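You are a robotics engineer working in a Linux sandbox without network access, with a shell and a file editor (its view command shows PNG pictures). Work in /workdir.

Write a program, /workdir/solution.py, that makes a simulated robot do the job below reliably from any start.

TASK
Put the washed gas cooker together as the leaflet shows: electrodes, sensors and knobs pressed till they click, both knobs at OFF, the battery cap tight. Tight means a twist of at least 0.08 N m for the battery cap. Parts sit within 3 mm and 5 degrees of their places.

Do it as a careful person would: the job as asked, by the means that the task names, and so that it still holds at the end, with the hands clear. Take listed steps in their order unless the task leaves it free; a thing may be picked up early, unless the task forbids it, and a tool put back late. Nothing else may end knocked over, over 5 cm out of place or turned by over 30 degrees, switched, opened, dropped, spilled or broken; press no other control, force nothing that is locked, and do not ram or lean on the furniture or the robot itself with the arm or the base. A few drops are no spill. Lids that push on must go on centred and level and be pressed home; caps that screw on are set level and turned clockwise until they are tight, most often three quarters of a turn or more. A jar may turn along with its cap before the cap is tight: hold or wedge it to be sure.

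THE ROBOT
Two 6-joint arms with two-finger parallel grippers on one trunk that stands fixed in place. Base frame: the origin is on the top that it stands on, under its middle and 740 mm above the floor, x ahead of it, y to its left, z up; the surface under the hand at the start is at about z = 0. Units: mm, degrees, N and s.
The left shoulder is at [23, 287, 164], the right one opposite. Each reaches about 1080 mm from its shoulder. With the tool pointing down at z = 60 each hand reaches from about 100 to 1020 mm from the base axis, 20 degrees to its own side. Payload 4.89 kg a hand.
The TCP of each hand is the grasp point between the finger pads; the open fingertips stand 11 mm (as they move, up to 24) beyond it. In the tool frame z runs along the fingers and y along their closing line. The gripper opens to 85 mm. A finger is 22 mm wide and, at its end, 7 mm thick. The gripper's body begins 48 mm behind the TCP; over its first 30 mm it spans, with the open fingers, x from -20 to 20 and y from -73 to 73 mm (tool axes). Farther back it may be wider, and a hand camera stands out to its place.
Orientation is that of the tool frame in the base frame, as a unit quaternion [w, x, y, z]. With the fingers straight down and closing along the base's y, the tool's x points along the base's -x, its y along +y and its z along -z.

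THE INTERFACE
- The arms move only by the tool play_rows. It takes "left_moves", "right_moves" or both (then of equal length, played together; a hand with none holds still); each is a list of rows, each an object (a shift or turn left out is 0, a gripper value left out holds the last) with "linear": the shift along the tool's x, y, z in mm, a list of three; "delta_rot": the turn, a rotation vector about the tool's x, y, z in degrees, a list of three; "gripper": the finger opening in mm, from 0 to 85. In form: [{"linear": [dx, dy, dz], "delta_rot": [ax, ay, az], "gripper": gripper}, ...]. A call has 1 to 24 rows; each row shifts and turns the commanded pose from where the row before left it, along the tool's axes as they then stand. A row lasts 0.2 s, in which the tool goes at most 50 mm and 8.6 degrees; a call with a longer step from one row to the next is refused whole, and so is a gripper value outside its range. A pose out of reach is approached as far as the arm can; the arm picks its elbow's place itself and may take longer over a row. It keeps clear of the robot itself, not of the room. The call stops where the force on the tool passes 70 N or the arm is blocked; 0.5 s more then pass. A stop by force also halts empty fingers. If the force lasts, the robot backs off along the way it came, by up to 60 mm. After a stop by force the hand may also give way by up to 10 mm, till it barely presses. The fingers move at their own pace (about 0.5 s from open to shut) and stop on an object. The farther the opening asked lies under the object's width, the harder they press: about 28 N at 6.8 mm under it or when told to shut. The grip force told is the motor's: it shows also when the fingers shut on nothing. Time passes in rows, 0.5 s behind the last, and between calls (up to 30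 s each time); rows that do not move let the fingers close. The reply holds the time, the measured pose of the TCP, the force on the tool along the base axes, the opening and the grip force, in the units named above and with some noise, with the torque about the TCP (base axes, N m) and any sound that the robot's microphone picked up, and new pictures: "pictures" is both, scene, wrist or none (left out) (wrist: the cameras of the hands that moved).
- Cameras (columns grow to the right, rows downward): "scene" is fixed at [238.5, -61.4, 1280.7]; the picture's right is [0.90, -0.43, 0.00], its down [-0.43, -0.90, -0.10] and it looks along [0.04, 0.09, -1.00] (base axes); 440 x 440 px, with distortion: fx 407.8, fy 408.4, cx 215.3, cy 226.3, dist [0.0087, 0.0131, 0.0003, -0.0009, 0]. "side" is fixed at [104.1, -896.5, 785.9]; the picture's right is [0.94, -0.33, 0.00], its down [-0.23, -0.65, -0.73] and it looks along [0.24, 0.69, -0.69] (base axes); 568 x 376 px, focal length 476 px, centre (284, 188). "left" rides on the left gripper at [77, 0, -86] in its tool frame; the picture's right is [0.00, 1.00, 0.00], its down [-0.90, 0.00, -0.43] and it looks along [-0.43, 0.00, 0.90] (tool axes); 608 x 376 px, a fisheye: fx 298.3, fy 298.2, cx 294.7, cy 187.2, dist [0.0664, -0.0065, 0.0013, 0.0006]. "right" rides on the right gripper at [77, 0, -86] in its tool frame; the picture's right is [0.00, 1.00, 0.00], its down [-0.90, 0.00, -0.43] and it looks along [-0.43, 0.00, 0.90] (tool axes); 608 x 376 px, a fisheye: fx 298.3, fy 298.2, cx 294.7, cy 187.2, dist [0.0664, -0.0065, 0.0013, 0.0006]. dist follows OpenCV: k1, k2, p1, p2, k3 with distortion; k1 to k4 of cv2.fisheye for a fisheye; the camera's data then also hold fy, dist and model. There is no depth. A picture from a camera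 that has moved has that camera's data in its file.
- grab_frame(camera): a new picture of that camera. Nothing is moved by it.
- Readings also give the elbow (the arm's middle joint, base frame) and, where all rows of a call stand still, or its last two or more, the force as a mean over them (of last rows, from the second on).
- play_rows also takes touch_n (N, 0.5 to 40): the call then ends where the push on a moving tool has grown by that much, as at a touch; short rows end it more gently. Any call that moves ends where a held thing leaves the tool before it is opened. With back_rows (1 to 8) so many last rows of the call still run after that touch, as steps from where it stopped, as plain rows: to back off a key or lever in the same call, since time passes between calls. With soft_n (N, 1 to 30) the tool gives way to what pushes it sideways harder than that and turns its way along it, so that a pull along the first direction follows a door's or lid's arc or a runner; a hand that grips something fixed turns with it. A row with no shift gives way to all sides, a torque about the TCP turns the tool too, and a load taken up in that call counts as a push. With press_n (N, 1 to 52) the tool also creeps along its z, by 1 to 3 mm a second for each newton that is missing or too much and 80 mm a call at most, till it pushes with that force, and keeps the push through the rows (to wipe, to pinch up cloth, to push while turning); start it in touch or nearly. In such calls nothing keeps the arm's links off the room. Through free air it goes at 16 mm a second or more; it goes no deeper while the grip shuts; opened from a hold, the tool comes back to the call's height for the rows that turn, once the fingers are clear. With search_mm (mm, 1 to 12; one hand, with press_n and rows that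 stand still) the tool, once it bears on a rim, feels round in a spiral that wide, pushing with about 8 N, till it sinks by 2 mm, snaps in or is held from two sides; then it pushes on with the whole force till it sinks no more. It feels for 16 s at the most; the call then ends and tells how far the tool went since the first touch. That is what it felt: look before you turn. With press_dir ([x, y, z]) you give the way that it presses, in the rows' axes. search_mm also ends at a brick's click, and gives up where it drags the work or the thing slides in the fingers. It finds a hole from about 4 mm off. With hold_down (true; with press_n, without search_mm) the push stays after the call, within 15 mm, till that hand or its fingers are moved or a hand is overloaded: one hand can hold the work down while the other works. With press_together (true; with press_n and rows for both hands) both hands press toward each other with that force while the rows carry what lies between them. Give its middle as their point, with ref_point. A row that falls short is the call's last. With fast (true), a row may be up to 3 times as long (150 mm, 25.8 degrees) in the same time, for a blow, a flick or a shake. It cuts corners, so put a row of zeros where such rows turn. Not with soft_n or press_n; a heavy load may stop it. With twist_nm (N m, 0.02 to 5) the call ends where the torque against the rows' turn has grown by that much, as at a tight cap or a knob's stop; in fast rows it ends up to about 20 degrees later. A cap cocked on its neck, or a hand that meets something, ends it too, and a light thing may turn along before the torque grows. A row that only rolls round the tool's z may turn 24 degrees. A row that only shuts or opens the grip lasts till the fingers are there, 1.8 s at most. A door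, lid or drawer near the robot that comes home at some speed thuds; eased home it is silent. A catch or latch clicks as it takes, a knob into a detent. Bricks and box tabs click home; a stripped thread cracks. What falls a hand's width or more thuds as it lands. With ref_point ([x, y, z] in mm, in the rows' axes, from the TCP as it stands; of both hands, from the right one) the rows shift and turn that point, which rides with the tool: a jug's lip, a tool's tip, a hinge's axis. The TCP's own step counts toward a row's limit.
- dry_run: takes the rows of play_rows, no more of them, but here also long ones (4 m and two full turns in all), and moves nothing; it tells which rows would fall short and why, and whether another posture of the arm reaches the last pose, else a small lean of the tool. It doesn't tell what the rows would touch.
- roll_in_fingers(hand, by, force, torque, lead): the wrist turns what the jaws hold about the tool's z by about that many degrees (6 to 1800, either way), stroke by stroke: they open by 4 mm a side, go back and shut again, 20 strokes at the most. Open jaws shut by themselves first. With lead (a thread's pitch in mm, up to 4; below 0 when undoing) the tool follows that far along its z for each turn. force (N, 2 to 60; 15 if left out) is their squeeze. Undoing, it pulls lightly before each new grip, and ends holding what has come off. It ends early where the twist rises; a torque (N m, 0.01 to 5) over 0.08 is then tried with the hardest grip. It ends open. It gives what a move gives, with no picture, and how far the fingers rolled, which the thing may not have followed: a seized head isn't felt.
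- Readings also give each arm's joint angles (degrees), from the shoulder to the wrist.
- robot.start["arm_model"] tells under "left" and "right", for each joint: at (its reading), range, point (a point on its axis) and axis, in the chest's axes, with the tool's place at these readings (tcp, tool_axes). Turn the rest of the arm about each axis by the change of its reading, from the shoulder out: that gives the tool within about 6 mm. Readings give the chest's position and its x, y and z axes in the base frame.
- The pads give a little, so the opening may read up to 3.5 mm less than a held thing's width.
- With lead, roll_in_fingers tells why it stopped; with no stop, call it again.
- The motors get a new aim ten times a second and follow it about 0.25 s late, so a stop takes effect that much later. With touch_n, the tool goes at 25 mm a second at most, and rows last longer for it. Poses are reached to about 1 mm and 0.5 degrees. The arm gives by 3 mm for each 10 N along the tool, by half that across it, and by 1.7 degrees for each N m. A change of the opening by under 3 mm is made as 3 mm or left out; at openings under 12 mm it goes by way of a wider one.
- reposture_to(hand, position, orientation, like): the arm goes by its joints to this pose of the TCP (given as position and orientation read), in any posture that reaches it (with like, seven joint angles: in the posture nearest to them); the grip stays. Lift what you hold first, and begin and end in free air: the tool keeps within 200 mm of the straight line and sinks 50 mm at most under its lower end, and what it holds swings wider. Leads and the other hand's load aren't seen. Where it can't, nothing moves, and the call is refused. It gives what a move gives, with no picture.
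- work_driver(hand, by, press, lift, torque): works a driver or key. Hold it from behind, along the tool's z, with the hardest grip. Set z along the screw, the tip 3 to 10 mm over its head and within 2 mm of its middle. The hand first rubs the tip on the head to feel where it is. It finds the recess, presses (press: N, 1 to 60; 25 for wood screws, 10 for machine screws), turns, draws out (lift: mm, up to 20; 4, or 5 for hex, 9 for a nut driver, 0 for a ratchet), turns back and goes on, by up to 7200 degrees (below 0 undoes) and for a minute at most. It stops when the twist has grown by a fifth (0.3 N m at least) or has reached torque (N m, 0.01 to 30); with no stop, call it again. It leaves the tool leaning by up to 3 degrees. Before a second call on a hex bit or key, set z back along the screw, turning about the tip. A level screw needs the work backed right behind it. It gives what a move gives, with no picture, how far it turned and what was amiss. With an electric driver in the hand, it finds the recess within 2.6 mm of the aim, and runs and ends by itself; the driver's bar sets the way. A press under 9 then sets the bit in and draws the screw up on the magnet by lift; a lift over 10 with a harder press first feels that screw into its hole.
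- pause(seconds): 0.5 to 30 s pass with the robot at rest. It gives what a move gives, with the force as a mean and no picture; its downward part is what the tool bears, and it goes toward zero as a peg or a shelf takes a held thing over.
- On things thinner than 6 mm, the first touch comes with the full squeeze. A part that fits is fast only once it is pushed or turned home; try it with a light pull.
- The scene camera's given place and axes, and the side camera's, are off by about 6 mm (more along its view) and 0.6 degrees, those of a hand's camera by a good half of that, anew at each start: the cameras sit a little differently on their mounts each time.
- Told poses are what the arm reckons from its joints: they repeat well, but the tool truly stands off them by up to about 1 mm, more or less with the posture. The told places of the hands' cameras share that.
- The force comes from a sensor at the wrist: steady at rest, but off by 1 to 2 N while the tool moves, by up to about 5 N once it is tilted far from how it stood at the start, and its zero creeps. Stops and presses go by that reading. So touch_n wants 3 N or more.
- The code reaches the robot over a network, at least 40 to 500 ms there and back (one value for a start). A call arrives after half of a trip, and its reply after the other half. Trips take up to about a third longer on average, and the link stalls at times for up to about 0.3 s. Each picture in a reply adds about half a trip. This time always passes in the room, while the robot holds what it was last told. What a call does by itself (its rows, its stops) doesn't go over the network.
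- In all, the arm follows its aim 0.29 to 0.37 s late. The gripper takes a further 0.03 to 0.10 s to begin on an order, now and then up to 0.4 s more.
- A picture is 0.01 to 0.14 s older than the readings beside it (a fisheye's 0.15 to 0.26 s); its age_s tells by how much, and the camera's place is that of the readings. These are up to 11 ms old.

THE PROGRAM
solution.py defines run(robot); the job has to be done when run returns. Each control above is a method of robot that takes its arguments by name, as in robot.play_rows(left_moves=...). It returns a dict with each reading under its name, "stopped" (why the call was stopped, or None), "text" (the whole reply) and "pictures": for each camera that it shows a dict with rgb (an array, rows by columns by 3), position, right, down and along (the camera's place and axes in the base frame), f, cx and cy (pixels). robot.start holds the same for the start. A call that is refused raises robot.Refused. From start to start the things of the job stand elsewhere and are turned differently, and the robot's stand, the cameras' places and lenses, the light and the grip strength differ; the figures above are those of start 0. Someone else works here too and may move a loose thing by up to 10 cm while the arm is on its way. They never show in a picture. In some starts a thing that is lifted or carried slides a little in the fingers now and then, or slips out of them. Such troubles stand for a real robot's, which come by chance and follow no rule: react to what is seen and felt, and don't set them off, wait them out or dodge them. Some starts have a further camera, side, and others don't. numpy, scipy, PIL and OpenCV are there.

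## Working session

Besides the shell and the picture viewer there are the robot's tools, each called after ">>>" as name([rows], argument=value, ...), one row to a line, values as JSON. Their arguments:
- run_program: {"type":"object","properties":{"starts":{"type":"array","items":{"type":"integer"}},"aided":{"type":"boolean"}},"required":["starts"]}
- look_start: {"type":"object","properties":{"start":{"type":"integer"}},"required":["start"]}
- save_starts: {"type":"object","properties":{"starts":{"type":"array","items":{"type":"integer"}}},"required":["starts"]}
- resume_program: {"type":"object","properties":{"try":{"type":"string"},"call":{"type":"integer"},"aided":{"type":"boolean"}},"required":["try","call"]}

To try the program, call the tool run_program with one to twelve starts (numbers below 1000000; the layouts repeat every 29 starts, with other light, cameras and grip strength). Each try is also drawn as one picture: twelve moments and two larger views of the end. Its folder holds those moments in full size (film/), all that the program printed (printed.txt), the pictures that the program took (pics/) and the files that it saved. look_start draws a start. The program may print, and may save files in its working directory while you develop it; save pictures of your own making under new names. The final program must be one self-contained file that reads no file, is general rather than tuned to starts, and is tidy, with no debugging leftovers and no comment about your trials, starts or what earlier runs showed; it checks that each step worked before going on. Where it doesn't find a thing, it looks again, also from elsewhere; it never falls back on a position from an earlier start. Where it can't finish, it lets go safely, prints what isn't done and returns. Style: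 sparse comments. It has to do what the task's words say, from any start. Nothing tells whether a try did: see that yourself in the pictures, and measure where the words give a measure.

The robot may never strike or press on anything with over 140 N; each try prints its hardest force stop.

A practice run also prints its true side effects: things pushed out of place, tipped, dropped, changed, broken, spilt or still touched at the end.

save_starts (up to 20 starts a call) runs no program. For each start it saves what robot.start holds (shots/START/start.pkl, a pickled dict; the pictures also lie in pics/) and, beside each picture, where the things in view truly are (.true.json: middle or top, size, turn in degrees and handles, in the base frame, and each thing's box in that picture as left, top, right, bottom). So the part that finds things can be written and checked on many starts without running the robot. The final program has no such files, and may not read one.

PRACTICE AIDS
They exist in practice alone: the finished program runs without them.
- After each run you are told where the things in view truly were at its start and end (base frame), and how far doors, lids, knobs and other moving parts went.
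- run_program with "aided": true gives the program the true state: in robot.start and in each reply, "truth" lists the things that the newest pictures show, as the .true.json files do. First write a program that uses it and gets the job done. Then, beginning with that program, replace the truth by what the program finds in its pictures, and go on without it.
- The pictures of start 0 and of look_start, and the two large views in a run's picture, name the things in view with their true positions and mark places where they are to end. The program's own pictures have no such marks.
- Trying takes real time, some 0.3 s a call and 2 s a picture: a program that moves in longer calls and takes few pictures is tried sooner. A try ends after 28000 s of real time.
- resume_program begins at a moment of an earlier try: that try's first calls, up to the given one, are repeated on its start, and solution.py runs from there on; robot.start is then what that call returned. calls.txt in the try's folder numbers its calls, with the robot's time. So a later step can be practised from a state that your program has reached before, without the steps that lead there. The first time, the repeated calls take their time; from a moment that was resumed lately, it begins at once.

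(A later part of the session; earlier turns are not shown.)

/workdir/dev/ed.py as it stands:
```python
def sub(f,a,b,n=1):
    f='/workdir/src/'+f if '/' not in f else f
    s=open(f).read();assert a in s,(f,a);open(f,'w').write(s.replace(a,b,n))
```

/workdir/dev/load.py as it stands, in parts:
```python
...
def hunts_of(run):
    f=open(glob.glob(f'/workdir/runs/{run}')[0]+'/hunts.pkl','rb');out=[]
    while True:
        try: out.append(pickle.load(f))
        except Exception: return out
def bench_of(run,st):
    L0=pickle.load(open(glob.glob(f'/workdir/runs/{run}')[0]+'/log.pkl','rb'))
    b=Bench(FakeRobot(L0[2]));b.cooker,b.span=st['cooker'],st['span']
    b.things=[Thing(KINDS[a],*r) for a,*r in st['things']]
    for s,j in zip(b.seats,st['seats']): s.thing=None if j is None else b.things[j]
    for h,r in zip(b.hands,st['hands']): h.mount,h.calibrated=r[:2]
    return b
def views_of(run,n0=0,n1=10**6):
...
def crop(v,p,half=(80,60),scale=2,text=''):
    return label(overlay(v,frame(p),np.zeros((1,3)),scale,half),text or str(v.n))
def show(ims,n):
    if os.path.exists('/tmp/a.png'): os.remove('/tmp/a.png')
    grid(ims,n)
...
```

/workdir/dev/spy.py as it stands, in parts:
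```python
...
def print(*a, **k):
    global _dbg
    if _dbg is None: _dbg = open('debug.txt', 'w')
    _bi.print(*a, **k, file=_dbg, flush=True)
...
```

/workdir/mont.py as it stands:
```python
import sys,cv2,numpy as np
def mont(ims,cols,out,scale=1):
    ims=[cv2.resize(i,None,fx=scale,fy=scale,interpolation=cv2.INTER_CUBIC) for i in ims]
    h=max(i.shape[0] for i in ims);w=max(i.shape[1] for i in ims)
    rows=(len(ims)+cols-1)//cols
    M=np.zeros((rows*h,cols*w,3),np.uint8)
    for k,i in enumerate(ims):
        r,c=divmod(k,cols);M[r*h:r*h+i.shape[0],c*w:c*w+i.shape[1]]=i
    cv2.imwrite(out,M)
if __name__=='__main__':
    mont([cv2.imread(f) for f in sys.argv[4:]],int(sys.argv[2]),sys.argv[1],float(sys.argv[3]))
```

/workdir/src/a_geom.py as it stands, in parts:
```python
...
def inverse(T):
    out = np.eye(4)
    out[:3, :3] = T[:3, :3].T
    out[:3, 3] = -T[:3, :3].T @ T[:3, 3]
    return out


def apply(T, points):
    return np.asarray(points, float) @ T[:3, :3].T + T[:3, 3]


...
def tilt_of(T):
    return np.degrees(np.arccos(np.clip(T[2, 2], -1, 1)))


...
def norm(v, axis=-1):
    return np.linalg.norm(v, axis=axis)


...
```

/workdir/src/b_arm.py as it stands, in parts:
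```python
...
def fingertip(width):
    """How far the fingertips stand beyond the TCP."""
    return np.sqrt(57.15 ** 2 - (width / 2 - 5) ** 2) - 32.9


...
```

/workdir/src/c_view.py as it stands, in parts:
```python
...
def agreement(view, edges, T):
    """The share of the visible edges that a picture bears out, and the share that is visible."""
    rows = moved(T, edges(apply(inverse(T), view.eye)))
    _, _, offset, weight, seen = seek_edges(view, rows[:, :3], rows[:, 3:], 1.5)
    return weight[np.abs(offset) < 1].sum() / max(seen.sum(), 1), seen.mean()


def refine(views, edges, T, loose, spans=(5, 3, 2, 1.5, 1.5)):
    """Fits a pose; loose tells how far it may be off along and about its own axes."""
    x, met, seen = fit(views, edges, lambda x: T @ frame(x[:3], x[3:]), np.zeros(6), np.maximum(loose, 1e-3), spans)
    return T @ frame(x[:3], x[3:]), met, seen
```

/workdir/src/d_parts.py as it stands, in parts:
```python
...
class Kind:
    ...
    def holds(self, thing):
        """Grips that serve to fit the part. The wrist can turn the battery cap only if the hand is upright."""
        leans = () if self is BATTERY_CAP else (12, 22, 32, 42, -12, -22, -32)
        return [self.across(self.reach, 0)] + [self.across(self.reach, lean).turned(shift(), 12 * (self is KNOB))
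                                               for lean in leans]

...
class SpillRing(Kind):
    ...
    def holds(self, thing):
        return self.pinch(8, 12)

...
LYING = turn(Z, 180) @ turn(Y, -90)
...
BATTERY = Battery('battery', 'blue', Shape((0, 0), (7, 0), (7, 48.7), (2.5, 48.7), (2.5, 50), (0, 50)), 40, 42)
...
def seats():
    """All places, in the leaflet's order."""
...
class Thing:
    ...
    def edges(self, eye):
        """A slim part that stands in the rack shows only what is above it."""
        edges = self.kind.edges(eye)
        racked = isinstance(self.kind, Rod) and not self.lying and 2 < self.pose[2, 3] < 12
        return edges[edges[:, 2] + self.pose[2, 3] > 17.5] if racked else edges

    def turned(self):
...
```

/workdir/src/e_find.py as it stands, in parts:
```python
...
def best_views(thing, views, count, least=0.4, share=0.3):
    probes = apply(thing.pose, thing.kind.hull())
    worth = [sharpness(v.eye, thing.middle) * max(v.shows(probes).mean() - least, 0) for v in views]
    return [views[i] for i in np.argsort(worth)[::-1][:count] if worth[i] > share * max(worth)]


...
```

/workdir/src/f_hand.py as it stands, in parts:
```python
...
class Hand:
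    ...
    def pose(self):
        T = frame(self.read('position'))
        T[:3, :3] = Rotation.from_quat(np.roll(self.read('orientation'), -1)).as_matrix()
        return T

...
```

```bash
cd /workdir && cat dev/load.py dev/t67.py dev/t63.py; ls runs | tail -14; grep -n -A40 "== 16 battery 0" runs/025_start118/debug.txt | cut -c1-220 | head -70
```

```text
import glob,pickle,json,sys,os,cv2,numpy as np
sys.path.insert(0,'/workdir')
from mont import mont
for _f in sorted(glob.glob('/workdir/src/*.py')): exec(compile(open(_f).read(),_f,'exec'))
def pk(f): return pickle.load(open(f,'rb'))
def bgr(a): return np.ascontiguousarray(a[...,::-1])
def tool_of(rd,h):
    M=np.eye(4);M[:3,:3]=Rotation.from_quat(np.roll(rd[h+'_orientation'],-1)).as_matrix();M[:3,3]=rd[h+'_position'];return M
def oldview(l,mount=np.zeros(6)):
    v=View(l[2],mount,tool_of(l[3],l[1]));v.hide_fingers(l[3][l[1]+'_width']);return v
def overlay(v,T,E,scale=3,half=None,centre=None,g=0.8,mask=False):
    uv=v.project(apply(T,E[:,:3]))
    im=v.rgb.copy()
    if mask: im[v.free==0]=im[v.free==0]*.6+[0,0,90]
    c=np.round(uv.mean(0) if centre is None else v.project(np.array(centre,float))).astype(int)
    if half:
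        hx,hy=half if isinstance(half,tuple) else (half,half)
        im=cv2.copyMakeBorder(im,400,400,400,400,0);c=np.clip(c,0,[607,375]);im=im[c[1]+400-hy:c[1]+400+hy,c[0]+400-hx:c[0]+400+hx];uv=uv-c+[hx,hy]
    im=(255*(im/max(1,im.max()))**g).astype(np.uint8)
    im=cv2.resize(bgr(im),None,fx=scale,fy=scale,interpolation=cv2.INTER_CUBIC)
    for p in uv: cv2.circle(im,tuple(np.round(((p+.5)*scale-.5)*8).astype(int).clip(-30000,30000)),8,(0,255,0),-1,cv2.LINE_AA,3)
    return cv2.rotate(im,cv2.ROTATE_180)
def freefit(views,model,P,names,spans=(5,3,2,1.5,1.5,1.5),mount=None):
    # model(P,eye_world)->world edges ; fit the named dims
    x=np.array([P[n] for n in names],float)
    def px(x):
        Q=dict(P);Q.update(zip(names,x));out=[]
        for v in views:
            if mount: v.remount(np.array([Q[mount+str(i)] for i in range(6)]))
            out.append(model(Q,v.eye))
        return out
    for span in spans:
        sh=px(x);f=[seek_edges(v,s[:,:3],s[:,3:],span) for v,s in zip(views,sh)]
        uv,n,off,w0,seen=(np.concatenate(a) for a in zip(*f))
        J=[]
        for d in np.eye(len(x))*.02:
            s2=px(x+d);J.append(((np.vstack([v.project(s[:,:3]) for v,s in zip(views,s2)])-uv)*n).sum(1)/.02)
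        J=np.clip(np.array(J).T,-30,30);st=np.zeros(len(x))
        for sc in (1,.5,.3,.3):
            w=w0/(1+((off-J@st)/(sc*span))**2)**2
            st=np.linalg.solve(J.T*w@J+np.eye(len(x))*.3,J.T*w@off)
        x=x+st
    px(x);P.update(zip(names,x));r=off-J@st
    print('met',round((w0*(abs(r)<1)).sum()/seen.sum(),2),'rms',round(np.sqrt((w*r*r).sum()/w.sum()),2),' '.join(f'{n}={P[n]:.2f}' for n in names))
def place(T,E): return np.hstack([apply(T,E[:,:3]),E[:,3:]@T[:3,:3].T])
def circ(r,z,c=(0,0),n=40): return circle(r,z,c,n)
def cont(rims,eye,c=(0,0),n=40,hole=False):
    circles=np.array([circle(r,z,c,n) for r,z in rims]);sight=circles[...,:3]-eye
    reach=(sight/-sight[...,2:]*np.cross(circles[...,3:],Z)).sum(-1)
    return circles[np.argmin(reach,0) if hole else np.argmax(reach,0),np.arange(n)]
def seg(a,b,n): 
    a,b=np.array(a,float),np.array(b,float);return np.hstack([a+np.outer((np.arange(n)+.5)/n,b-a),np.tile((b-a)/norm(b-a),(n,1))])
def readlog(run):
    f=open(sorted(glob.glob(f'/workdir/runs/{run}*/log.pkl'),key=len)[0],'rb');out=[]
    while True:
        try: out.append(pickle.load(f))
        except Exception: return out
class FakeRobot:
    def __init__(s,start): s.start=start
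def logviews(L,mounts=None):
    rdg=dict(L[0][2]);fr=FakeRobot(L[0][2]);H={s:Hand(fr,s,rdg) for s in('left','right')};H['left'].other,H['right'].other=H['right'],H['left']
    out=[]
    for n,(name,kw,r,tag) in enumerate(L):
        H['left'].note(r)
        for c in r.get('pictures',{}):
            if c in H:
                if mounts: H[c].mount=mounts[c]
                v=H[c].view(r);v.side=c;v.n=n;v.tag=tag;v.width=H[c].width;out.append(v)
    return out
def unproj(v,uv,z):
    from scipy.optimize import least_squares
    g=v.eye+v.pose[:3,2]*(z-v.eye[2])/v.pose[2,2]
    return least_squares(lambda p:v.project(np.array([*p,z]))-uv,g[:2]).x
def why(job,hand,T,w,thing,landing=True):
    q=hand.arm.joints(T)
    if q is None: return 'no ik'
    room=job.room(hand,thing,True);tb=hand_balls(w);near,far,hb=hand.arm.balls(q,tb)
    c=[room.clearance(hb[:,i:i+1],landing)[0] for i in range(len(tb))];i=int(np.argmin(c))
    links=np.concatenate([near,far],1);links[...,3]+=8
    own=np.concatenate([near[:,:8],hand.arm.column[None]],1)
    return f'q={q.round()} hand {c[i]:.1f} ball {tb[i].round()} at {hb[0,i,:3].round(1)} links {room.clearance(links)[0]:.0f} own {ball_gap(hb,own)[0]-22:.0f} {ball_gap(far[:,5:],own)[0]-20:.0f} {ball_gap(hb[:,1:4],far[:,:9])[0]-12:.0f}'
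def truth_of(s):
    out={}
    for f in sorted(glob.glob(f'/workdir/shots/{s%29}/**/*.true.json',recursive=True)):
        d=json.load(open(f));d=d if isinstance(d,list) else d.get('things',d)
        for t in d: out[(t['name'],tuple(t['centre']))]=t
    return list(out.values())
def true_cooker(s):
    t=[t for t in truth_of(s) if 'cooker' in t['name']][0]
    return upright(*t['centre'][:2],61.4,wrap(t['yaw']+90,180))@shift(x=-7.7)
def startviews(st):
    rdg=dict(st);fr=FakeRobot(st);H={s:Hand(fr,s,rdg) for s in('left','right')};H['left'].other,H['right'].other=H['right'],H['left']
    vs=[H[s].view(st) for s in H]
    for c in('scene','side'):
        if c in st['pictures']:
            v=View(st['pictures'][c]);v.hide_robot(np.vstack([h.balls() for h in H.values()]));vs.append(v)
    return vs
def survey_data(run):
    d=glob.glob(f'/workdir/runs/{run}')[0];L=readlog(run);st=pk(d+'/state.pkl')
    V=logviews(L,{s:st[s][1] for s in st});C=[st[s][0] for s in st][-1]
    return [v for v in V if v.n>0],C
def data(s):
    C,D=pk(f'/workdir/data/{s}.pkl');V=[]
    for d in D:
        v=View.__new__(View);v.__dict__.update(d);v.rgb=v.rgb.astype(np.float32);V.append(v)
    return C,V
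def datasets(): return sorted(int(os.path.basename(f)[:-4]) for f in glob.glob('/workdir/data/*.pkl'))
KINDS={k.name:k for k in {s.kind for s in seats()}}
def kind_of(n): return KINDS.get({'ignition battery':'battery','white spark electrode':'spark electrode','copper flame sensor':'flame sensor'}.get(n,n))
def mosaic(C,V,pitch=1.0,low=None,high=None,z=3):
    ch=Chart(low or (0,C[1,3]-620),high or (780,C[1,3]+620),pitch);best=np.zeros(ch.xy.shape[:2]);im=np.zeros(best.shape+(3,))
    for v in V:
        v=v.without(apply(C,BODY));rgb,free=ch.picture(v,z);q=free*1000./norm(ch.points(5)-v.eye);q[q<1000/520]=0
        m=q>best;im[m]=rgb[m];best[m]=q[m]
    return ch,bgr(im.astype(np.uint8))
def offline_bench(s,C):
    b=Bench(FakeRobot(pk(f'/workdir/shots/{s%29}/start.pkl')));b.cooker=C
    for h in b.hands: h.calibrated=True
    return b
import re
def textof(run):
    d=glob.glob(f'/workdir/runs/{run}')[0];return open(d+'/debug.txt' if os.path.exists(d+'/debug.txt') else d+'/printed.txt').read()
def mounts_of(run):
    M={'left':np.zeros(6),'right':np.zeros(6)}
    for l in textof(run).split('\n'):
        if l.startswith('calibrated'): M[l.split()[1]]=np.array(re.findall(r'\[([^\]]*)\]',l)[1].split(),float)
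    return M
def grid(ims,n,f='/tmp/a.png'):
    ims=list(ims)
    while len(ims)%n: ims.append(ims[0]*0)
    cv2.imwrite(f,np.vstack([np.hstack(ims[i:i+n]) for i in range(0,len(ims),n)]))
def label(im,t): cv2.putText(im,t,(5,18),0,.55,(0,255,0),2);return im
KINDS['rack']=RACK
def bench_from_log(run):
    tx=textof(run).split('\n');s=int(run.split('start')[1]);C=true_cooker(s);b=offline_bench(s,C)
    for l in tx:
        if l.startswith('=='): break
        if l.startswith('  found'):
            k=KINDS[l[8:l.index('[')].strip()];m=np.array(re.findall(r'\[([^\]]*)\]',l)[0].split(),float);a=float(l.split(']')[1].split()[0])
            T=upright(*m,a)@shift(-k.shape.height/2)@LYING if isinstance(k,Rod) and m[2]<15 else upright(*m[:2],round(m[2]-k.shape.height/2)*(isinstance(k,Rod)),a)
            b.add(Thing(k,T))
    return b
def why(b,hand,T,w,thing,landing=True):
    q=hand.arm.joints(T)
    if q is None: return 'no ik'
    room=b.room(hand,thing,True);tb=hand_balls(w);near,far,hb=hand.arm.balls(q,tb)
    c=[room.clearance(hb[:,i:i+1],landing)[0] if tb[i,3]>0 or i%4==0 else 99 for i in range(len(tb))];i=int(np.argmin(c))
    links=np.concatenate([near,far],1);links[:,2:,3]+=8;links[:,:4,2]+=90
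    own=np.concatenate([near[:,:8],hand.arm.column[None]],1)
    return f'q={q.round()} hand {c[i]:.1f} ball {tb[i].round()} at {hb[0,i,:3].round(1)} links {room.clearance(links)[0]:.0f} own {ball_gap(hb,own)[0]-22:.0f} {ball_gap(far[:,5:],own)[0]-20:.0f} {ball_gap(hb[:,1:4],far[:,:9])[0]-12:.0f}'
def best_why(b,thing,holds,poses,n=3):
    for hand in b.hands:
        room=b.room(hand,thing,True);rows=[]
        for h in holds:
            for P in poses:
                q=hand.arm.joints(P@h.pose)
                if q is not None: rows.append((arm_clearance(hand.arm,q[None],np.vstack([hand_balls(h.width),hand_balls(h.opening)[4:]]),room,True)[0],h,P))
        for c,h,P in sorted(rows,key=lambda r:-r[0])[:n]: print('  ',hand.side,round(c,1),'cost',round(h.cost,1),why(b,hand,P@h.pose,h.opening,thing))
def states_of(run):
    f=open(glob.glob(f'/workdir/runs/{run}')[0]+'/states.pkl','rb');out=[]
    while True:
        try: out.append(pickle.load(f))
        except Exception: return out
def recalibrate(run,L=None):
    # mounts for logs, with the present camera model
    d=glob.glob(f'/workdir/runs/{run}')[0]
    if os.path.exists(d+'/mounts.pkl'): return pk(d+'/mounts.pkl')
    V=[v for v in logviews(L or readlog(run)) if v.n>0];C=states_of(run)[0][3]['cooker'];M={}
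    for s in('left','right'):
        vs=[v for v in V if v.side==s][:3]
        def prepare(x):
            for v in vs: v.remount(x[4:])
        x,met,seen=fit(vs,cooker_edges,lambda x:C@upright(*x[:4]),np.zeros(10),(5,5,.4,2,3,3,4,.4,.4,.4),(10,8,6,4,3,2,2,1.5),prepare)
        M[s]=x[4:];print(s,x.round(2),round(met,2))
    pickle.dump(M,open(d+'/mounts.pkl','wb'));return M
def hold_from_log(kind,line,lying):
    cost=float(line.split(']')[1].split()[0]);rv=np.array(re.findall(r'\[([^\]]*)\]',line)[1].split(),float)
    z=frame(rotvec=rv)[:3,:3]
    hs=kind.holds(Thing(kind,LYING if lying else shift()))
    hs=[h for h in hs if abs(h.cost-cost)<.06]
    return hs[0] if lying else min(hs,key=lambda h:norm(h.pose[2,:3]-z[2]))
def inhand_views(run):
    L=readlog(run);V={v.n:v for v in logviews(L,recalibrate(run,L))};tx=textof(run).split('\n');out=[]
    for l in tx:
        if l.startswith('=='): n0=int(l.split('#')[1].split()[0]);kind=KINDS[' '.join(l.split('#')[0].split()[2:-1])];first=True
        if l.startswith('  plan'): pl=l
        if l.startswith('  in hand') and first:
            first=False;m=np.array(re.findall(r'\[([^\]]*)\]',pl)[0].split(),float)
            h=hold_from_log(kind,pl,isinstance(kind,Rod) and m[2]<12)
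            v=V[sorted(k for k in V if k>n0 and abs(V[k].width-h.width)<2.5)[0]];out.append((kind,h,v))
    return out
def bench_at(run,k=-1):
    n,t,i,st=states_of(run)[k];L0=pickle.load(open(glob.glob(f'/workdir/runs/{run}')[0]+'/log.pkl','rb'))
    b=Bench(FakeRobot(L0[2]));b.cooker,b.span=st['cooker'],st['span']
    b.things=[Thing(KINDS[a],*r) for a,*r in st['things']]
    for s,j in zip(b.seats,st['seats']): s.thing=None if j is None else b.things[j]
    for h,r in zip(b.hands,st['hands']): h.mount,h.calibrated=r[:2]
    return b,b.seats[i]
def hunts_of(run):
    f=open(glob.glob(f'/workdir/runs/{run}')[0]+'/hunts.pkl','rb');out=[]
    while True:
        try: out.append(pickle.load(f))
        except Exception: return out
def bench_of(run,st):
    L0=pickle.load(open(glob.glob(f'/workdir/runs/{run}')[0]+'/log.pkl','rb'))
    b=Bench(FakeRobot(L0[2]));b.cooker,b.span=st['cooker'],st['span']
    b.things=[Thing(KINDS[a],*r) for a,*r in st['things']]
    for s,j in zip(b.seats,st['seats']): s.thing=None if j is None else b.things[j]
    for h,r in zip(b.hands,st['hands']): h.mount,h.calibrated=r[:2]
    return b
def views_of(run,n0=0,n1=10**6):
    st=states_of(run)[0][3];M={s:h[0] for s,h in zip(('left','right'),st['hands'])}
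    f=open(glob.glob(f'/workdir/runs/{run}')[0]+'/log.pkl','rb');L=[]
    while len(L)<=n1:
        try: e=pickle.load(f)
        except Exception: break
        if 0<len(L)<n0: e[2]['pictures']={}
        L.append(e)
    return [v for v in logviews(L,M) if v.n>=max(n0,1)]
def crop(v,p,half=(80,60),scale=2,text=''):
    return label(overlay(v,frame(p),np.zeros((1,3)),scale,half),text or str(v.n))
def show(ims,n):
    if os.path.exists('/tmp/a.png'): os.remove('/tmp/a.png')
    grid(ims,n)
_starts={}
def hunt(name):
    h=pk(glob.glob(f'/workdir/hunts/{name}*')[0]);V=[]
    for d in h['views']:
        v=View.__new__(View);v.__dict__.update(d);v.rgb=v.rgb.astype(np.float32);V.append(v)
    h['views']=V;h['bench']=bench_of(h['run'],h['state']);h['k']=KINDS[h['kind']];return h
import sys; sys.path.insert(0,'/workdir/dev')
from load import *
ims=[]
for run,n in (('025_start118',383),('025_start122',388),('025_start117',424),('025_start139',422),('025_start144',390)):
    h=[h for h in hunts_of(run) if h[2]=='battery' and (h[0]==n or '144' in run)][0];n=h[0]
    b=bench_of(run,h[5]);V=views_of(run,n-6,n)[-4:]
    ims+=[crop(v,apply(b.cooker,(-83,0,12)),(35,30),4,run[-3:]) for v in V]
show(ims,4)
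import sys; sys.path.insert(0,'/workdir/dev')
from load import *
import load,time
run='024_start94'
H=hunts_of(run)
for n in (241,278):
  h=[h for h in H if h[0]==n][0]
  b=bench_of(run,h[5]);tr=Tracker(b);k=KINDS[h[2]]
  V=views_of(run,n-5,n)[-4:]
  F=tr.fallen(k,V,h[3][:2])
job=Job.__new__(Job);job.bench=b;job.scout=tr;job.planner=Planner(b)
b.add(F[0])
for hd in b.hands:
    hd.readings[hd.side+'_joint angles']=np.insert(PARKED,2,0)
t0=time.time();p=job.choose(b.seats[11]);print(time.time()-t0)
024_start98
024_start99
025_start116
025_start117
025_start118
025_start120
025_start122
025_start133
025_start135
025_start137
025_start139
025_start141
025_start143
025_start144
308:== 16 battery 0 # 303 895.1
309-  plan direct left [219. 318.  25.] tilt 0 3.0 14 55 [ -65. -156.   -7.] 11.1 [365. 191.  32.] 0
310-  look [220.1 318.    0. ] [1.1 0. ] 0.58  False
311-  at [ 0.6 -0.1  0.3] [ 0.4 -0.6  0.6]
312-  shut [ 0.5 -0.   0.3] [ 0.6 -0.6  0.7] 14.1
313-  lifted [ 1.2 -0.2 -0.5] 14.1 50
314-  INJECT row 2 of 9
315-battery: the left arm was stopped on its way
316-== 16 battery 1 # 310 907.8
317-  LOST at [256. 294.  98.]
318-  hunt examine battery [256. 294.  98.] 4 # 317 cpu 103
319-  fallen? [205. 317.   7.] tilt 90 0.79 [ 0.81  2.4   0.93 -0.26 -4.11  0.    0.  ]
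320-  fallen? [220. 311.   7.] tilt 90 0.43 [ 0.58  2.4   0.39 -1.02 -5.23  0.    0.  ]
321-  fallen? [220. 311.   7.] tilt 90 0.42 [ 0.57  2.4   0.39 -0.43 -3.96  0.    0.  ]
322-  plan shift left [205. 317.   7.] tilt 90 6.0 14 55 [ -27. -148.   -7.] 30.3 [128. 181.   7.] 90
323-  look [228.5 307.5   7. ] [0.4 0.4] 0.7 [0.7  0.01] False
324-   #321 play_rows {'touch_n': 3} stopped in row 15 (left hand): the force on the tool changed by as much as was asked; the commanded pose now l 
325-  at [-1.1  0.5  0. ] [ 1.1 -1.1  1.3]
326-  shut [-1.   0.5 -0.3] [ 1.3 -1.5  2.3] 13.5
327-  lifted [ 0.1 -1.6  0.3] 13.5 49
328-   #326 play_rows {'touch_n': 3} stopped in row 13 (left hand): the force on the tool changed by as much as was asked; the commanded pose now l 
329-  set down [-0.2 -0.   3.6] [1.3 0.8 0.2] 13.5
330-== 16 battery 2 # 328 983.5
331-  plan direct left [150. 194.   7.] tilt 90 0.0 14 55 [161.  43. -43.] 13.4 [365. 191.  32.] 0
332-  look [127.7 181.1   7. ] [0.6 0.1] 0.63 [0.63 0.  ] False
333-   #332 play_rows {'touch_n': 3} stopped in row 15 (left hand): the force on the tool changed by as much as was asked; the commanded pose now l 
334-  at [0.4 0.2 0.5] [-0.3  0.3  2.1]
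335-  shut [0.4 0.2 0.3] [-0.4  0.   2.4] 13.5
336-   #334 play_rows {'touch_n': 10} stopped in row 10 (left hand): the held thing left the tool; the commanded pose is now the measured one 
337-  lifted [-0.2  0.2  0.7] 0.0 50
338-battery: it slipped out of the fingers
339-== 16 battery 3 # 334 998.6
340-  LOST at [149. 193.  47.]
341-  hunt examine battery [149. 193.  47.] 4 # 339 cpu 126
342-  fallen? [150. 194.   7.] tilt 90 0.69 [ 0.72  2.4   0.91 -0.95 -5.18  0.    0.  ]
343-  fallen? [136. 186.   7.] tilt 90 0.35 [ 0.46  2.4   0.4  -0.89 -5.23  0.    0.  ]
344-  fallen? [162. 201.   7.] tilt 90 0.28 [ 0.4   2.4   0.3  -0.5  -4.11  0.    0.  ]
345-  plan direct left [150. 194.   7.] tilt 90 0.0 14 55 [161.  43. -43.] 13.4 [365. 191.  32.] 0
346-  look [127.8 180.3   7. ] [1.  1.1] 0.58 [0.55 0.  ] False
347-   #344 play_rows {'touch_n': 3} stopped in row 15 (left hand): the force on the tool changed by as much as was asked; the commanded pose now l 
348-  at [ 0.7 -0.1  0.3] [-0.2  0.   2.1]
```

```bash
cd /workdir && sed -n 348,400p runs/025_start118/debug.txt | cut -c1-200; echo -----; grep -n -B22 -A6 "hunt examine battery.*# 388" runs/025_start122/debug.txt | cut -c1-200; python3 dev/t67.py
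```

```text
  at [ 0.7 -0.1  0.3] [-0.2  0.   2.1]
  shut [ 0.4  0.  -0.3] [-0.2  0.4  4.1] 12.9
   #346 play_rows {'touch_n': 10} stopped in row 3 (left hand): the held thing left the tool; the commanded pose is now the measured one 
  lifted [0.2 0.  0.7] 0.0 4
battery: it slipped out of the fingers
== 16 battery 4 # 346 1040.8
  LOST at [149. 193.   6.]
  hunt examine battery [149. 193.   6.] 4 # 351 cpu 134
  fallen? [150. 180.   7.] tilt 90 0.66 [ 0.69  2.4   0.87 -0.84 -4.11  0.    0.  ]
  fallen? [145. 165.   7.] tilt 90 0.4 [ 0.54  2.4   0.36 -1.33 -5.9   0.    0.  ]
  fallen? [155. 193.   7.] tilt 90 0.28 [ 0.43  2.4   0.21 -1.08 -5.23  0.    0.  ]
  plan shift left [150. 180.   7.] tilt 90 3.0 14 55 [-141.  -96.  -19.] 24.4 [272.   1.   7.] 90
  look [142.1 155.6   7. ] [1.3 0.8] 0.52 [0.52 0.  ] False
   #356 play_rows {'touch_n': 3} stopped in row 15 (left hand): the force on the tool changed by as much as was asked; the commanded pose now l 
  at [-0.6 -0.3  0.4] [ 0.6 -0.8  0.8]
  shut [-0.6 -0.2 -0.1] [ 1.1 -0.6  2.7] 13.5
  lifted [ 1.5  0.1 -1.3] 13.5 50
   #361 play_rows {'touch_n': 3} stopped in row 14 (left hand): the force on the tool changed by as much as was asked; the commanded pose now l 
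  set down [0.7 0.6 0. ] [ 0.7 -1.5  1.5] 13.5
== 16 battery 5 # 363 1095.4
  plan direct left [250.  14.   7.] tilt 90 0.0 14 55 [ 39. 146. -10.] 9.4 [365. 191.  32.] 0
  look [272.8   2.2   7. ] [1.6 1.1] 0.78 [0.77 0.  ] False
   #367 play_rows {'touch_n': 3} stopped in row 15 (left hand): the force on the tool changed by as much as was asked; the commanded pose now l 
  at [-0.2 -0.1  0.7] [1.1 1.9 1.6]
  shut [-0.2  0.   0.6] [0.7 2.6 1.8] 13.5
  lifted [ 0.6  2.6 -0.2] 13.5 50
  in hand [ 0.1  0.8 -0.1] 0.56 slid [-1.   0.5 -2.8] 0.59 13.5
  cooker [ 0.3 -0.3  0.2] [-0.01 -0.02 -0.06] 0.63 0.18
   #375 play_rows {'touch_n': 4} stopped in row 5 (left hand): the force on the tool changed by as much as was asked; the commanded pose now li 
  down [ 0.4 -0.3 36.9] [ 2.8  1.7 -0.6] 13.5 False
  pressed [ 0.  -0.8 27.5] [2.6 1.5 0.5] 13.5 False
  in hand [ 0.1 -0.5 -0. ] 0.72 slid [-0.4 -0.5 -1.2] 0.71 13.5
   #378 play_rows {'press_n': 9, 'press_dir': [-0.864187045687308, -0.003297279744210957, 0.5031598930882023], 'search_mm': 3} stopped in row 8 (left hand): the held thing left the tool; the commanded
  searched [-5.2 -4.8 -1.7] [2.4 0.9 1.3] 0.0 False
battery: it slipped out of the fingers
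== 16 battery 6 # 378 1139.8
  LOST at [365. 191.  85.]
   #379 play_rows {} stopped in row 2 (left hand): the held thing left the tool; the commanded pose is now the measured one 
  hunt examine battery [365. 191.  85.] 4 # 383 cpu 144
  fallen? [489. 158. 105.] tilt 142 0.23 [ 0.36  1.12  0.58 -3.63 -5.51  0.    0.  ]
  fallen? [478. 234. 115.] tilt 29 0.17 [ 0.3   0.95  0.45 -3.53  2.87  0.    0.  ]
  fallen? [475. 151. 124.] tilt 138 0.16 [ 0.31  1.09  0.65 -3.31  7.92  0.    0.  ]
  hunt verify battery [489. 158. 105.] 8 # 388 cpu 162
  fallen? [499. 169.  90.] tilt 0 0.15 [ 0.22  3.06  0.44 -4.45 -0.54  0.    0.  ]
  fallen? [510. 159.  76.] tilt 90 0.12 [ 0.23  2.08  0.15 -4.27 -5.72  0.    0.  ]
  fallen? [496. 133.  98.] tilt 0 0.12 [ 0.19  1.42  0.45 -3.66 -5.86  0.    0.  ]
  hunt verify battery [478. 234. 115.] 12 # 393 cpu 173
  fallen? [485. 230.  97.] tilt 0 0.29 [ 0.42  1.41  0.56 -3.95 -6.86  0.    0.  ]
  fallen? [491. 247. 114.] tilt 101 0.2 [ 0.37  1.39  0.19 -3.48 -2.21  0.    0.  ]
  fallen? [494. 246. 112.] tilt 80 0.13 [ 0.22  1.97  0.2  -4.05  1.31  0.    0.  ]
  hunt comb battery [365. 191.  85.] 7 # 400 cpu 188
  fallen? [ 61. -10.   7.] tilt 90 0.18 [ 0.47  1.16  0.   -2.47 -5.91  0.    0.  ]
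  fallen? [59. -3.  5.] tilt 97 0.16 [ 0.5   1.2   0.   -4.66 -6.36  0.    0.  ]
-----
344-   #364 play_rows {'touch_n': 3} stopped in row 14 (right hand): the force on the tool changed by as much as was asked; the commanded pose now  
345-  at [ 0.3 -0.4  0.7] [0.1 0.2 0.2]
346-  shut [ 0.2 -0.5  0.4] [0.  0.  0.8] 13.6
347-  lifted [-0.3 -0.7 -0.9] 13.6 50
348-   #370 play_rows {'touch_n': 3} stopped in row 14 (right hand): the force on the tool changed by as much as was asked; the commanded pose now  
349-  set down [0.1 0.3 0.2] [ 0.1 -0.7  1.3] 13.6
350-== 16 battery 1 # 372 1153.7
351-  plan direct right [150. -40.   7.] tilt 90 0.0 14 55 [-139.   80.   37.] 10.8 [ 354. -100.   32.] 0
352-  look [137.3 -18.3   7. ] [0.2 0.5] 0.62 [0.62 0.  ] False
353-   #376 play_rows {'touch_n': 3} stopped in row 15 (right hand): the force on the tool changed by as much as was asked; the commanded pose now  
354-  at [ 0.7 -0.7  0.4] [ 0.3 -0.5  0.3]
355-  shut [ 0.3 -0.9 -0.2] [1.1 0.4 1.6] 12.8
356-  lifted [-0.4 -0.4 -1.5] 12.8 50
357-  in hand [ 0.1  0.7 -0. ] 0.54 slid [-0.4  0.6 -1.2] 0.56 12.8
358-  cooker [-0.3 -0.1 -0.2] [-0.04  0.02  0.3 ] 0.77 0.19
359-   #381 play_rows {'touch_n': 4} stopped in row 13 (right hand): the force on the tool changed by as much as was asked; the commanded pose now  
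360-  down [-0.  -0.5  1.3] [ 0.8 -3.4  3.7] 12.4 False
361-   #382 play_rows {'press_n': 6, 'press_dir': [-0.8660391774103869, 0.0014640527058974121, 0.49997399906396633]} stopped in row 5 (right hand): the held thing left the tool; the commanded pose is 
362-  pressed [-3.8  0.3  2.5] [ 1.4 -3.1  2.1] 0.0 False
363-battery: it slipped out of the fingers
364-== 16 battery 2 # 382 1183.6
365-  LOST at [ 354. -101.   58.]
366:  hunt examine battery [ 354. -101.   58.] 4 # 388 cpu 147
367-  fallen? [ 478. -133.  104.] tilt 141 0.42 [ 0.66  1.07  0.58 -3.71 -6.86  0.    0.  ]
368-  fallen? [352. -99.  60.] tilt 0 0.25 [  0.46   0.77   0.47 -26.69  -6.96   1.     0.  ]
369-  fallen? [465. -58. 123.] tilt 140 0.23 [ 0.43  0.8   0.64 -3.76  4.94  0.    0.  ]
370-  hunt verify battery [ 478. -133.  104.] 8 # 394 cpu 165
371-  fallen? [ 486. -148.  106.] tilt 90 0.26 [ 0.48  2.23  0.12 -4.    2.24  0.    0.  ]
372-  fallen? [ 482. -151.  107.] tilt 90 0.22 [ 0.47  1.36  0.08 -3.44 -1.45  0.    0.  ]
```

View /tmp/a.png

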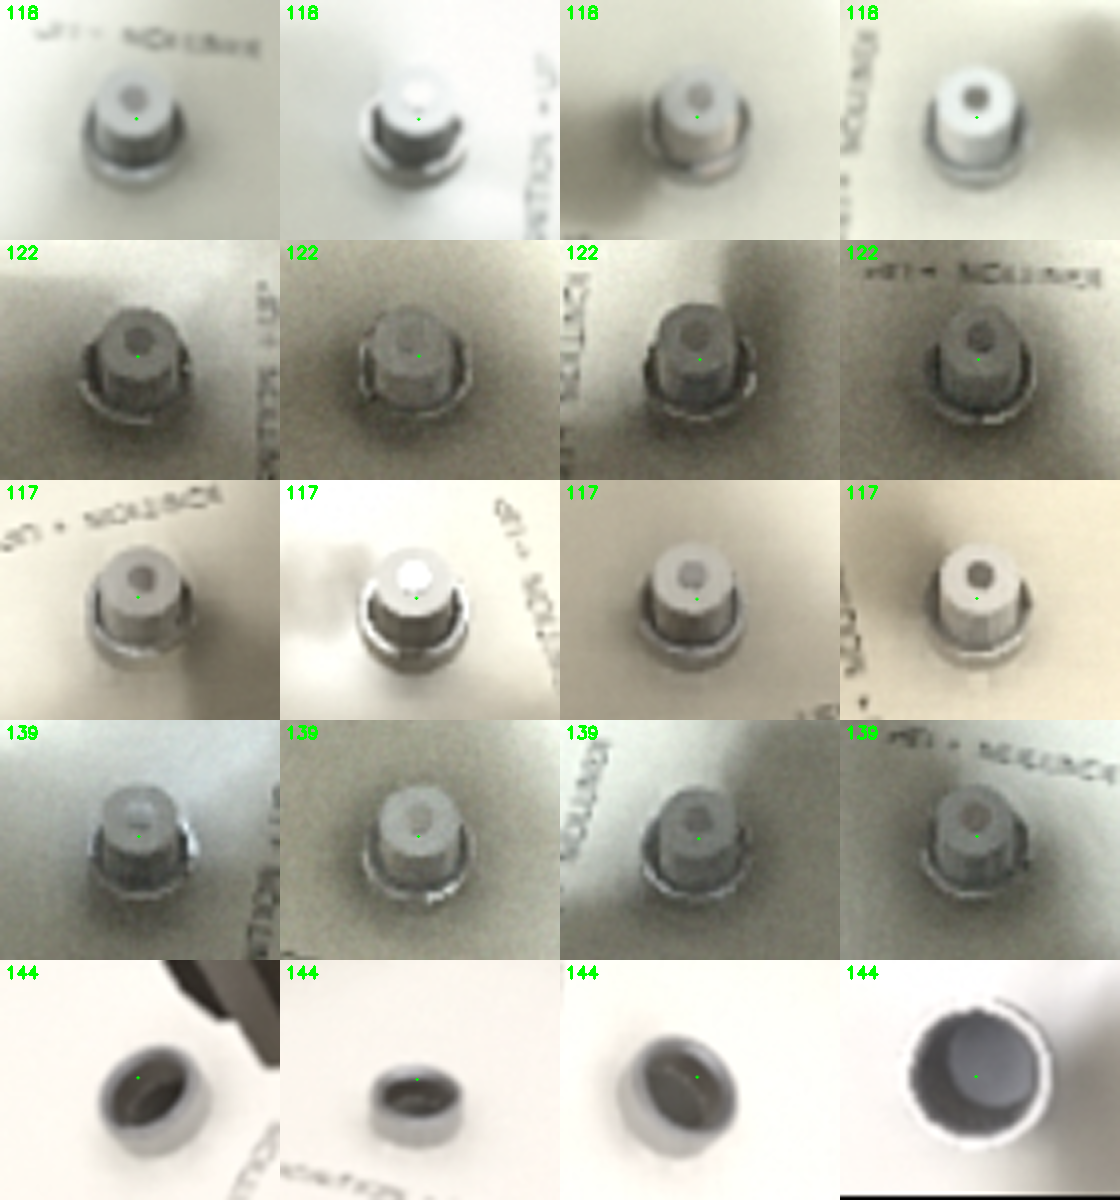

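```bash
cd /workdir && cat > dev/t69.py <<'E'
import sys; sys.path.insert(0,'/workdir/dev')
from load import *
np.set_printoptions(suppress=True,precision=1)
for k in (BATTERY,SENSOR):
  for h in k.holds(Thing(k,LYING)):
    tip=fingertip(h.width)
    c=apply(h.pose,[(-11,0,tip),(11,0,tip),(-11,0,tip-37),(11,0,tip-37)])
    # contact line x=0
    zs=np.arange(0,60,.1);P=apply(inverse(h.pose),np.outer(zs,Z));m=(abs(P[:,0])<11)&(P[:,2]<tip)
    print(k.name,round(h.cost,1),c[:,[0,2]].tolist().__repr__()[:0],np.round(c[:,[0,2]],1).tolist(),'line',zs[m].min().round(1),zs[m].max().round(1))
E
python3 dev/t69.py; grep -h -A8 "== 16 battery" runs/02[2-5]*/debug.txt | grep -A6 "plan direct.*tilt 90" | grep -E "plan|shut" | cut -c1-110
```

```text
battery 0.0  [[4.5, 40.4], [-6.5, 59.5], [36.5, 58.9], [25.5, 78.0]] line 48.3 59.9
battery 1.7  [[2.8, 39.6], [-6.5, 59.5], [36.3, 55.2], [27.0, 75.1]] line 45.6 59.9
battery 2.0  [[6.4, 39.5], [-6.5, 57.3], [36.4, 61.3], [23.4, 79.1]] line 48.4 59.9
battery 4.0  [[8.2, 37.6], [-6.5, 54.0], [35.7, 62.4], [21.0, 78.8]] line 46.8 59.8
battery 3.3  [[1.0, 38.8], [-6.5, 59.5], [35.8, 51.5], [28.3, 72.2]] line 41.7 59.9
flame sensor 0.0  [[7.1, 7.2], [-3.9, 26.2], [39.1, 25.7], [28.1, 44.7]] line 19.5 28.4
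flame sensor 1.7  [[5.4, 9.5], [-3.9, 29.5], [38.9, 25.2], [29.6, 45.1]] line 21.2 31.3
flame sensor 2.0  [[9.0, 5.6], [-3.9, 23.4], [39.0, 27.4], [26.0, 45.1]] line 18.1 26.2
flame sensor 4.0  [[10.8, 4.9], [-3.9, 21.3], [38.3, 29.7], [23.6, 46.1]] line 17.0 24.8
flame sensor 3.3  [[3.6, 11.3], [-3.9, 32.0], [38.4, 24.0], [30.9, 44.7]] line 21.3 33.4
  plan direct left [150. 194.   7.] tilt 90 0.0 14 55 [161.  43. -43.] 13.4 [365. 191.  32.] 0
  shut [0.4 0.2 0.3] [-0.4  0.   2.4] 13.5
  plan direct left [150. 194.   7.] tilt 90 0.0 14 55 [161.  43. -43.] 13.4 [365. 191.  32.] 0
  plan direct left [250.  14.   7.] tilt 90 0.0 14 55 [ 39. 146. -10.] 9.4 [365. 191.  32.] 0
  shut [-0.2  0.   0.6] [0.7 2.6 1.8] 13.5
  plan direct right [150. -40.   7.] tilt 90 0.0 14 55 [-139.   80.   37.] 10.8 [ 354. -100.   32.] 0
  shut [ 0.3 -0.9 -0.2] [1.1 0.4 1.6] 12.8
```

```bash
cd /workdir && cp -r src old/src_v8 && cat dev/ed.py && python3 - <<'E'
import sys; sys.path.insert(0,'dev')
from ed import sub
sub('src/d_parts.py','''        """A slim part that stands in the rack shows only what is above it."""
        edges = self.kind.edges(eye)
        racked = isinstance(self.kind, Rod) and not self.lying and 2 < self.pose[2, 3] < 12
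        return edges[edges[:, 2] + self.pose[2, 3] > 17.5] if racked else edges
''','''        """A slim part that stands in the rack or in the battery tube shows only what is above the brim."""
        edges, foot = self.kind.edges(eye), self.pose[2, 3]
        for low, high, brim in (2, 12, 17.5), (26, 38, 70.5):
            if isinstance(self.kind, Rod) and tilt_of(self.pose) < 25 and low < foot < high:
                return edges[edges[:, 2] + foot > brim]
        return edges
''')
E
cat > dev/t70.py <<'E'
import sys; sys.path.insert(0,'/workdir/dev')
from load import *
for d in sorted(glob.glob('/workdir/runs/025_*')):
    run=os.path.basename(d);H=hunts_of(run);VV=views_of(run);out=[]
    for h in H:
        if h[1]!='examine': continue
        b=bench_of(run,h[5])
        if b.seats[16].thing and h[2]!='battery' and b.seats[19].thing: continue
        V=[v for v in VV if v.n<=h[0]][-h[4]:]
        t=Thing(BATTERY,b.cooker@b.seats[16].pose);W=best_views(t,V,4)
        if len(W)<2 or norm((h[3]-t.middle)[:2])>150: continue
        T,met,seen=refine(W,t.edges,t.pose,(.7,.7,1,0,0,0),(2,1.5,1.5))
        a=[agreement(v,t.edges,T)[0] for v in W]
        out.append(f"{h[0]}{'B' if h[2]=='battery' else ''}{'*' if b.seats[16].thing else ''}:{met:.2f}/{min(a):.2f}({len(W)},{T[2,3]-t.pose[2,3]:.1f})")
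    print(run,*out)
E
python3 dev/t70.py
```

```text
def sub(f,a,b,n=1):
    f='/workdir/src/'+f if '/' not in f else f
    s=open(f).read();assert a in s,(f,a);open(f,'w').write(s.replace(a,b,n))
025_start116 46:0.28/0.13(4,-0.2) 98:0.28/0.16(3,-0.1) 109:0.23/0.13(3,0.4) 415*:0.08/0.06(4,-0.4)
025_start117 146:0.33/0.25(4,-1.3) 398:0.32/0.26(4,-0.8) 424B:0.82/0.62(4,0.2) 468B:0.62/0.55(3,0.1) 479B:0.86/0.78(3,0.1)
025_start118 317B:0.24/0.22(2,0.4) 383B:0.73/0.44(4,0.0) 425B:0.51/0.43(3,-0.2) 441B:0.76/0.58(3,0.3) 475:0.82/0.65(4,0.1)
025_start120 90:0.38/0.30(4,-1.1) 228:0.28/0.11(3,-0.4) 244:0.36/0.30(3,1.2) 268:0.34/0.27(4,-0.0) 392*:0.77/0.62(4,-0.0)
025_start122 388B:0.80/0.64(4,-0.3) 431B:0.77/0.58(3,-0.3) 446B:0.70/0.65(3,0.5) 472:0.71/0.56(4,-0.1)
025_start133
025_start135 139:0.22/0.16(3,0.3) 264:0.34/0.23(3,0.7) 274:0.35/0.32(3,-0.0) 431:0.30/0.10(3,-0.5) 442:0.50/0.40(3,0.4) 545:0.19/0.12(4,-0.4)
025_start137 96:0.32/0.21(4,-0.7)
025_start139 408:0.29/0.17(4,-0.6) 422B:0.79/0.66(4,-0.3) 464B:0.79/0.65(3,0.2) 479B:0.81/0.76(3,-0.2) 508:0.81/0.73(4,0.5) 537:0.84/0.81(3,-0.2)
025_start141 348:0.30/0.14(3,0.1) 363:0.33/0.26(3,0.8)
025_start143 264:0.07/0.00(4,-0.2) 275:0.22/0.20(3,0.4)
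025_start144 47:0.25/0.19(3,-0.3) 237:0.37/0.25(3,-0.2) 393B:0.17/0.11(4,-0.7) 420*:0.55/0.38(3,0.1) 434*:0.65/0.51(4,0.1)
```

```bash
cd /workdir && cat > dev/t71.py <<'E'
import sys; sys.path.insert(0,'/workdir/dev')
from load import *
ims=[]
for run,n in (('025_start135',442),('025_start116',415),('025_start118',425)):
    h=[h for h in hunts_of(run) if h[0]==n][0]
    b=bench_of(run,h[5]);V=views_of(run,n-8,n)[-4:]
    ims+=[crop(v,apply(b.cooker,(-83,0,12)),(35,30),4,run[-3:]) for v in V]
show(ims,4)
E
python3 dev/t71.py; grep -n -B12 -A12 "#407" runs/025_start135/debug.txt | cut -c1-230
```

```text
383-  in hand [-0.5  0.1 -0.5] 0.59 slid [-0.5  0.1 -0.6] 0.6 57.7
384-  cooker [0.3 0.9 0. ] [ 0.01 -0.    0.04] 0.44 0.3
385-   #399 play_rows {'touch_n': 4} stopped in row 7 (left hand): the force on the tool changed by as much as was asked; the commanded pose now li 
386-  down [-0.5  0.1  2.4] [-0.7  0.1 -1.2] 57.7 False
387-  pressed [-0.3 -0.1  0.4] [-2.1  1.2  4.8] 57.7 False
388-  cooker [ 0.5  0.  -1. ] [0.01 0.   0.34] 0.52 0.41
389-  seated [-0.4 -0.3  1.6] [ 0.  0. -0.] 0.63 0.61
390-== 10 large burner cap 0 # 402 1612.1
391-  plan direct left [ 478. -417.    7.] tilt 0 3.0 58 55 [ 85. 147.  -9.] 12.2 [474. 100.  87.] 0
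392-  look [ 477.8 -417.    -0. ] [0.4 0. ] 0.7  False
393-  at [ 0.   0.5 -0.5] [-1.1 -0.4 -0.1]
394-  shut [-0.   0.6 -0.8] [-1.3 -0.6  2.8] 58.3
395:   #407 play_rows {'touch_n': 10} stopped in row 10 (left hand): the held thing left the tool; the commanded pose is now the measured one 
396-  lifted [-1.1 -0.5 -1. ] 25.7 51
397-large burner cap: it slipped out of the fingers
398-== 10 large burner cap 1 # 408 1627.8
399-  LOST at [474. 100. 124.]
400-  hunt examine large burner cap [474. 100. 124.] 4 # 414 cpu 452
401-  fallen? [479. 137.  91.] tilt 90 0.18 [ 0.22  1.69  0.7  -2.82 -7.14  0.    0.  ]
402-  fallen? [566.  -0.  91.] tilt 100 0.14 [ 0.28  1.6   0.1   1.5  -1.98  0.    0.  ]
403-  fallen? [513. 143.  91.] tilt 112 0.14 [ 0.18  2.26  0.46 -3.61 -2.26  0.    0.  ]
404-  hunt verify large burner cap [479. 137.  91.] 8 # 419 cpu 468
405-  fallen? [463. 112. 103.] tilt 174 0.16 [  0.2    2.45   0.52   1.5  -12.22   0.     0.  ]
406-  fallen? [472. 113.  82.] tilt 150 0.16 [  0.2    2.08   0.5  -23.63 -18.31   1.     0.  ]
407-  fallen? [476. 126.  97.] tilt 164 0.15 [ 0.22  2.56  0.68 -5.33 -4.85  0.    0.  ]
```

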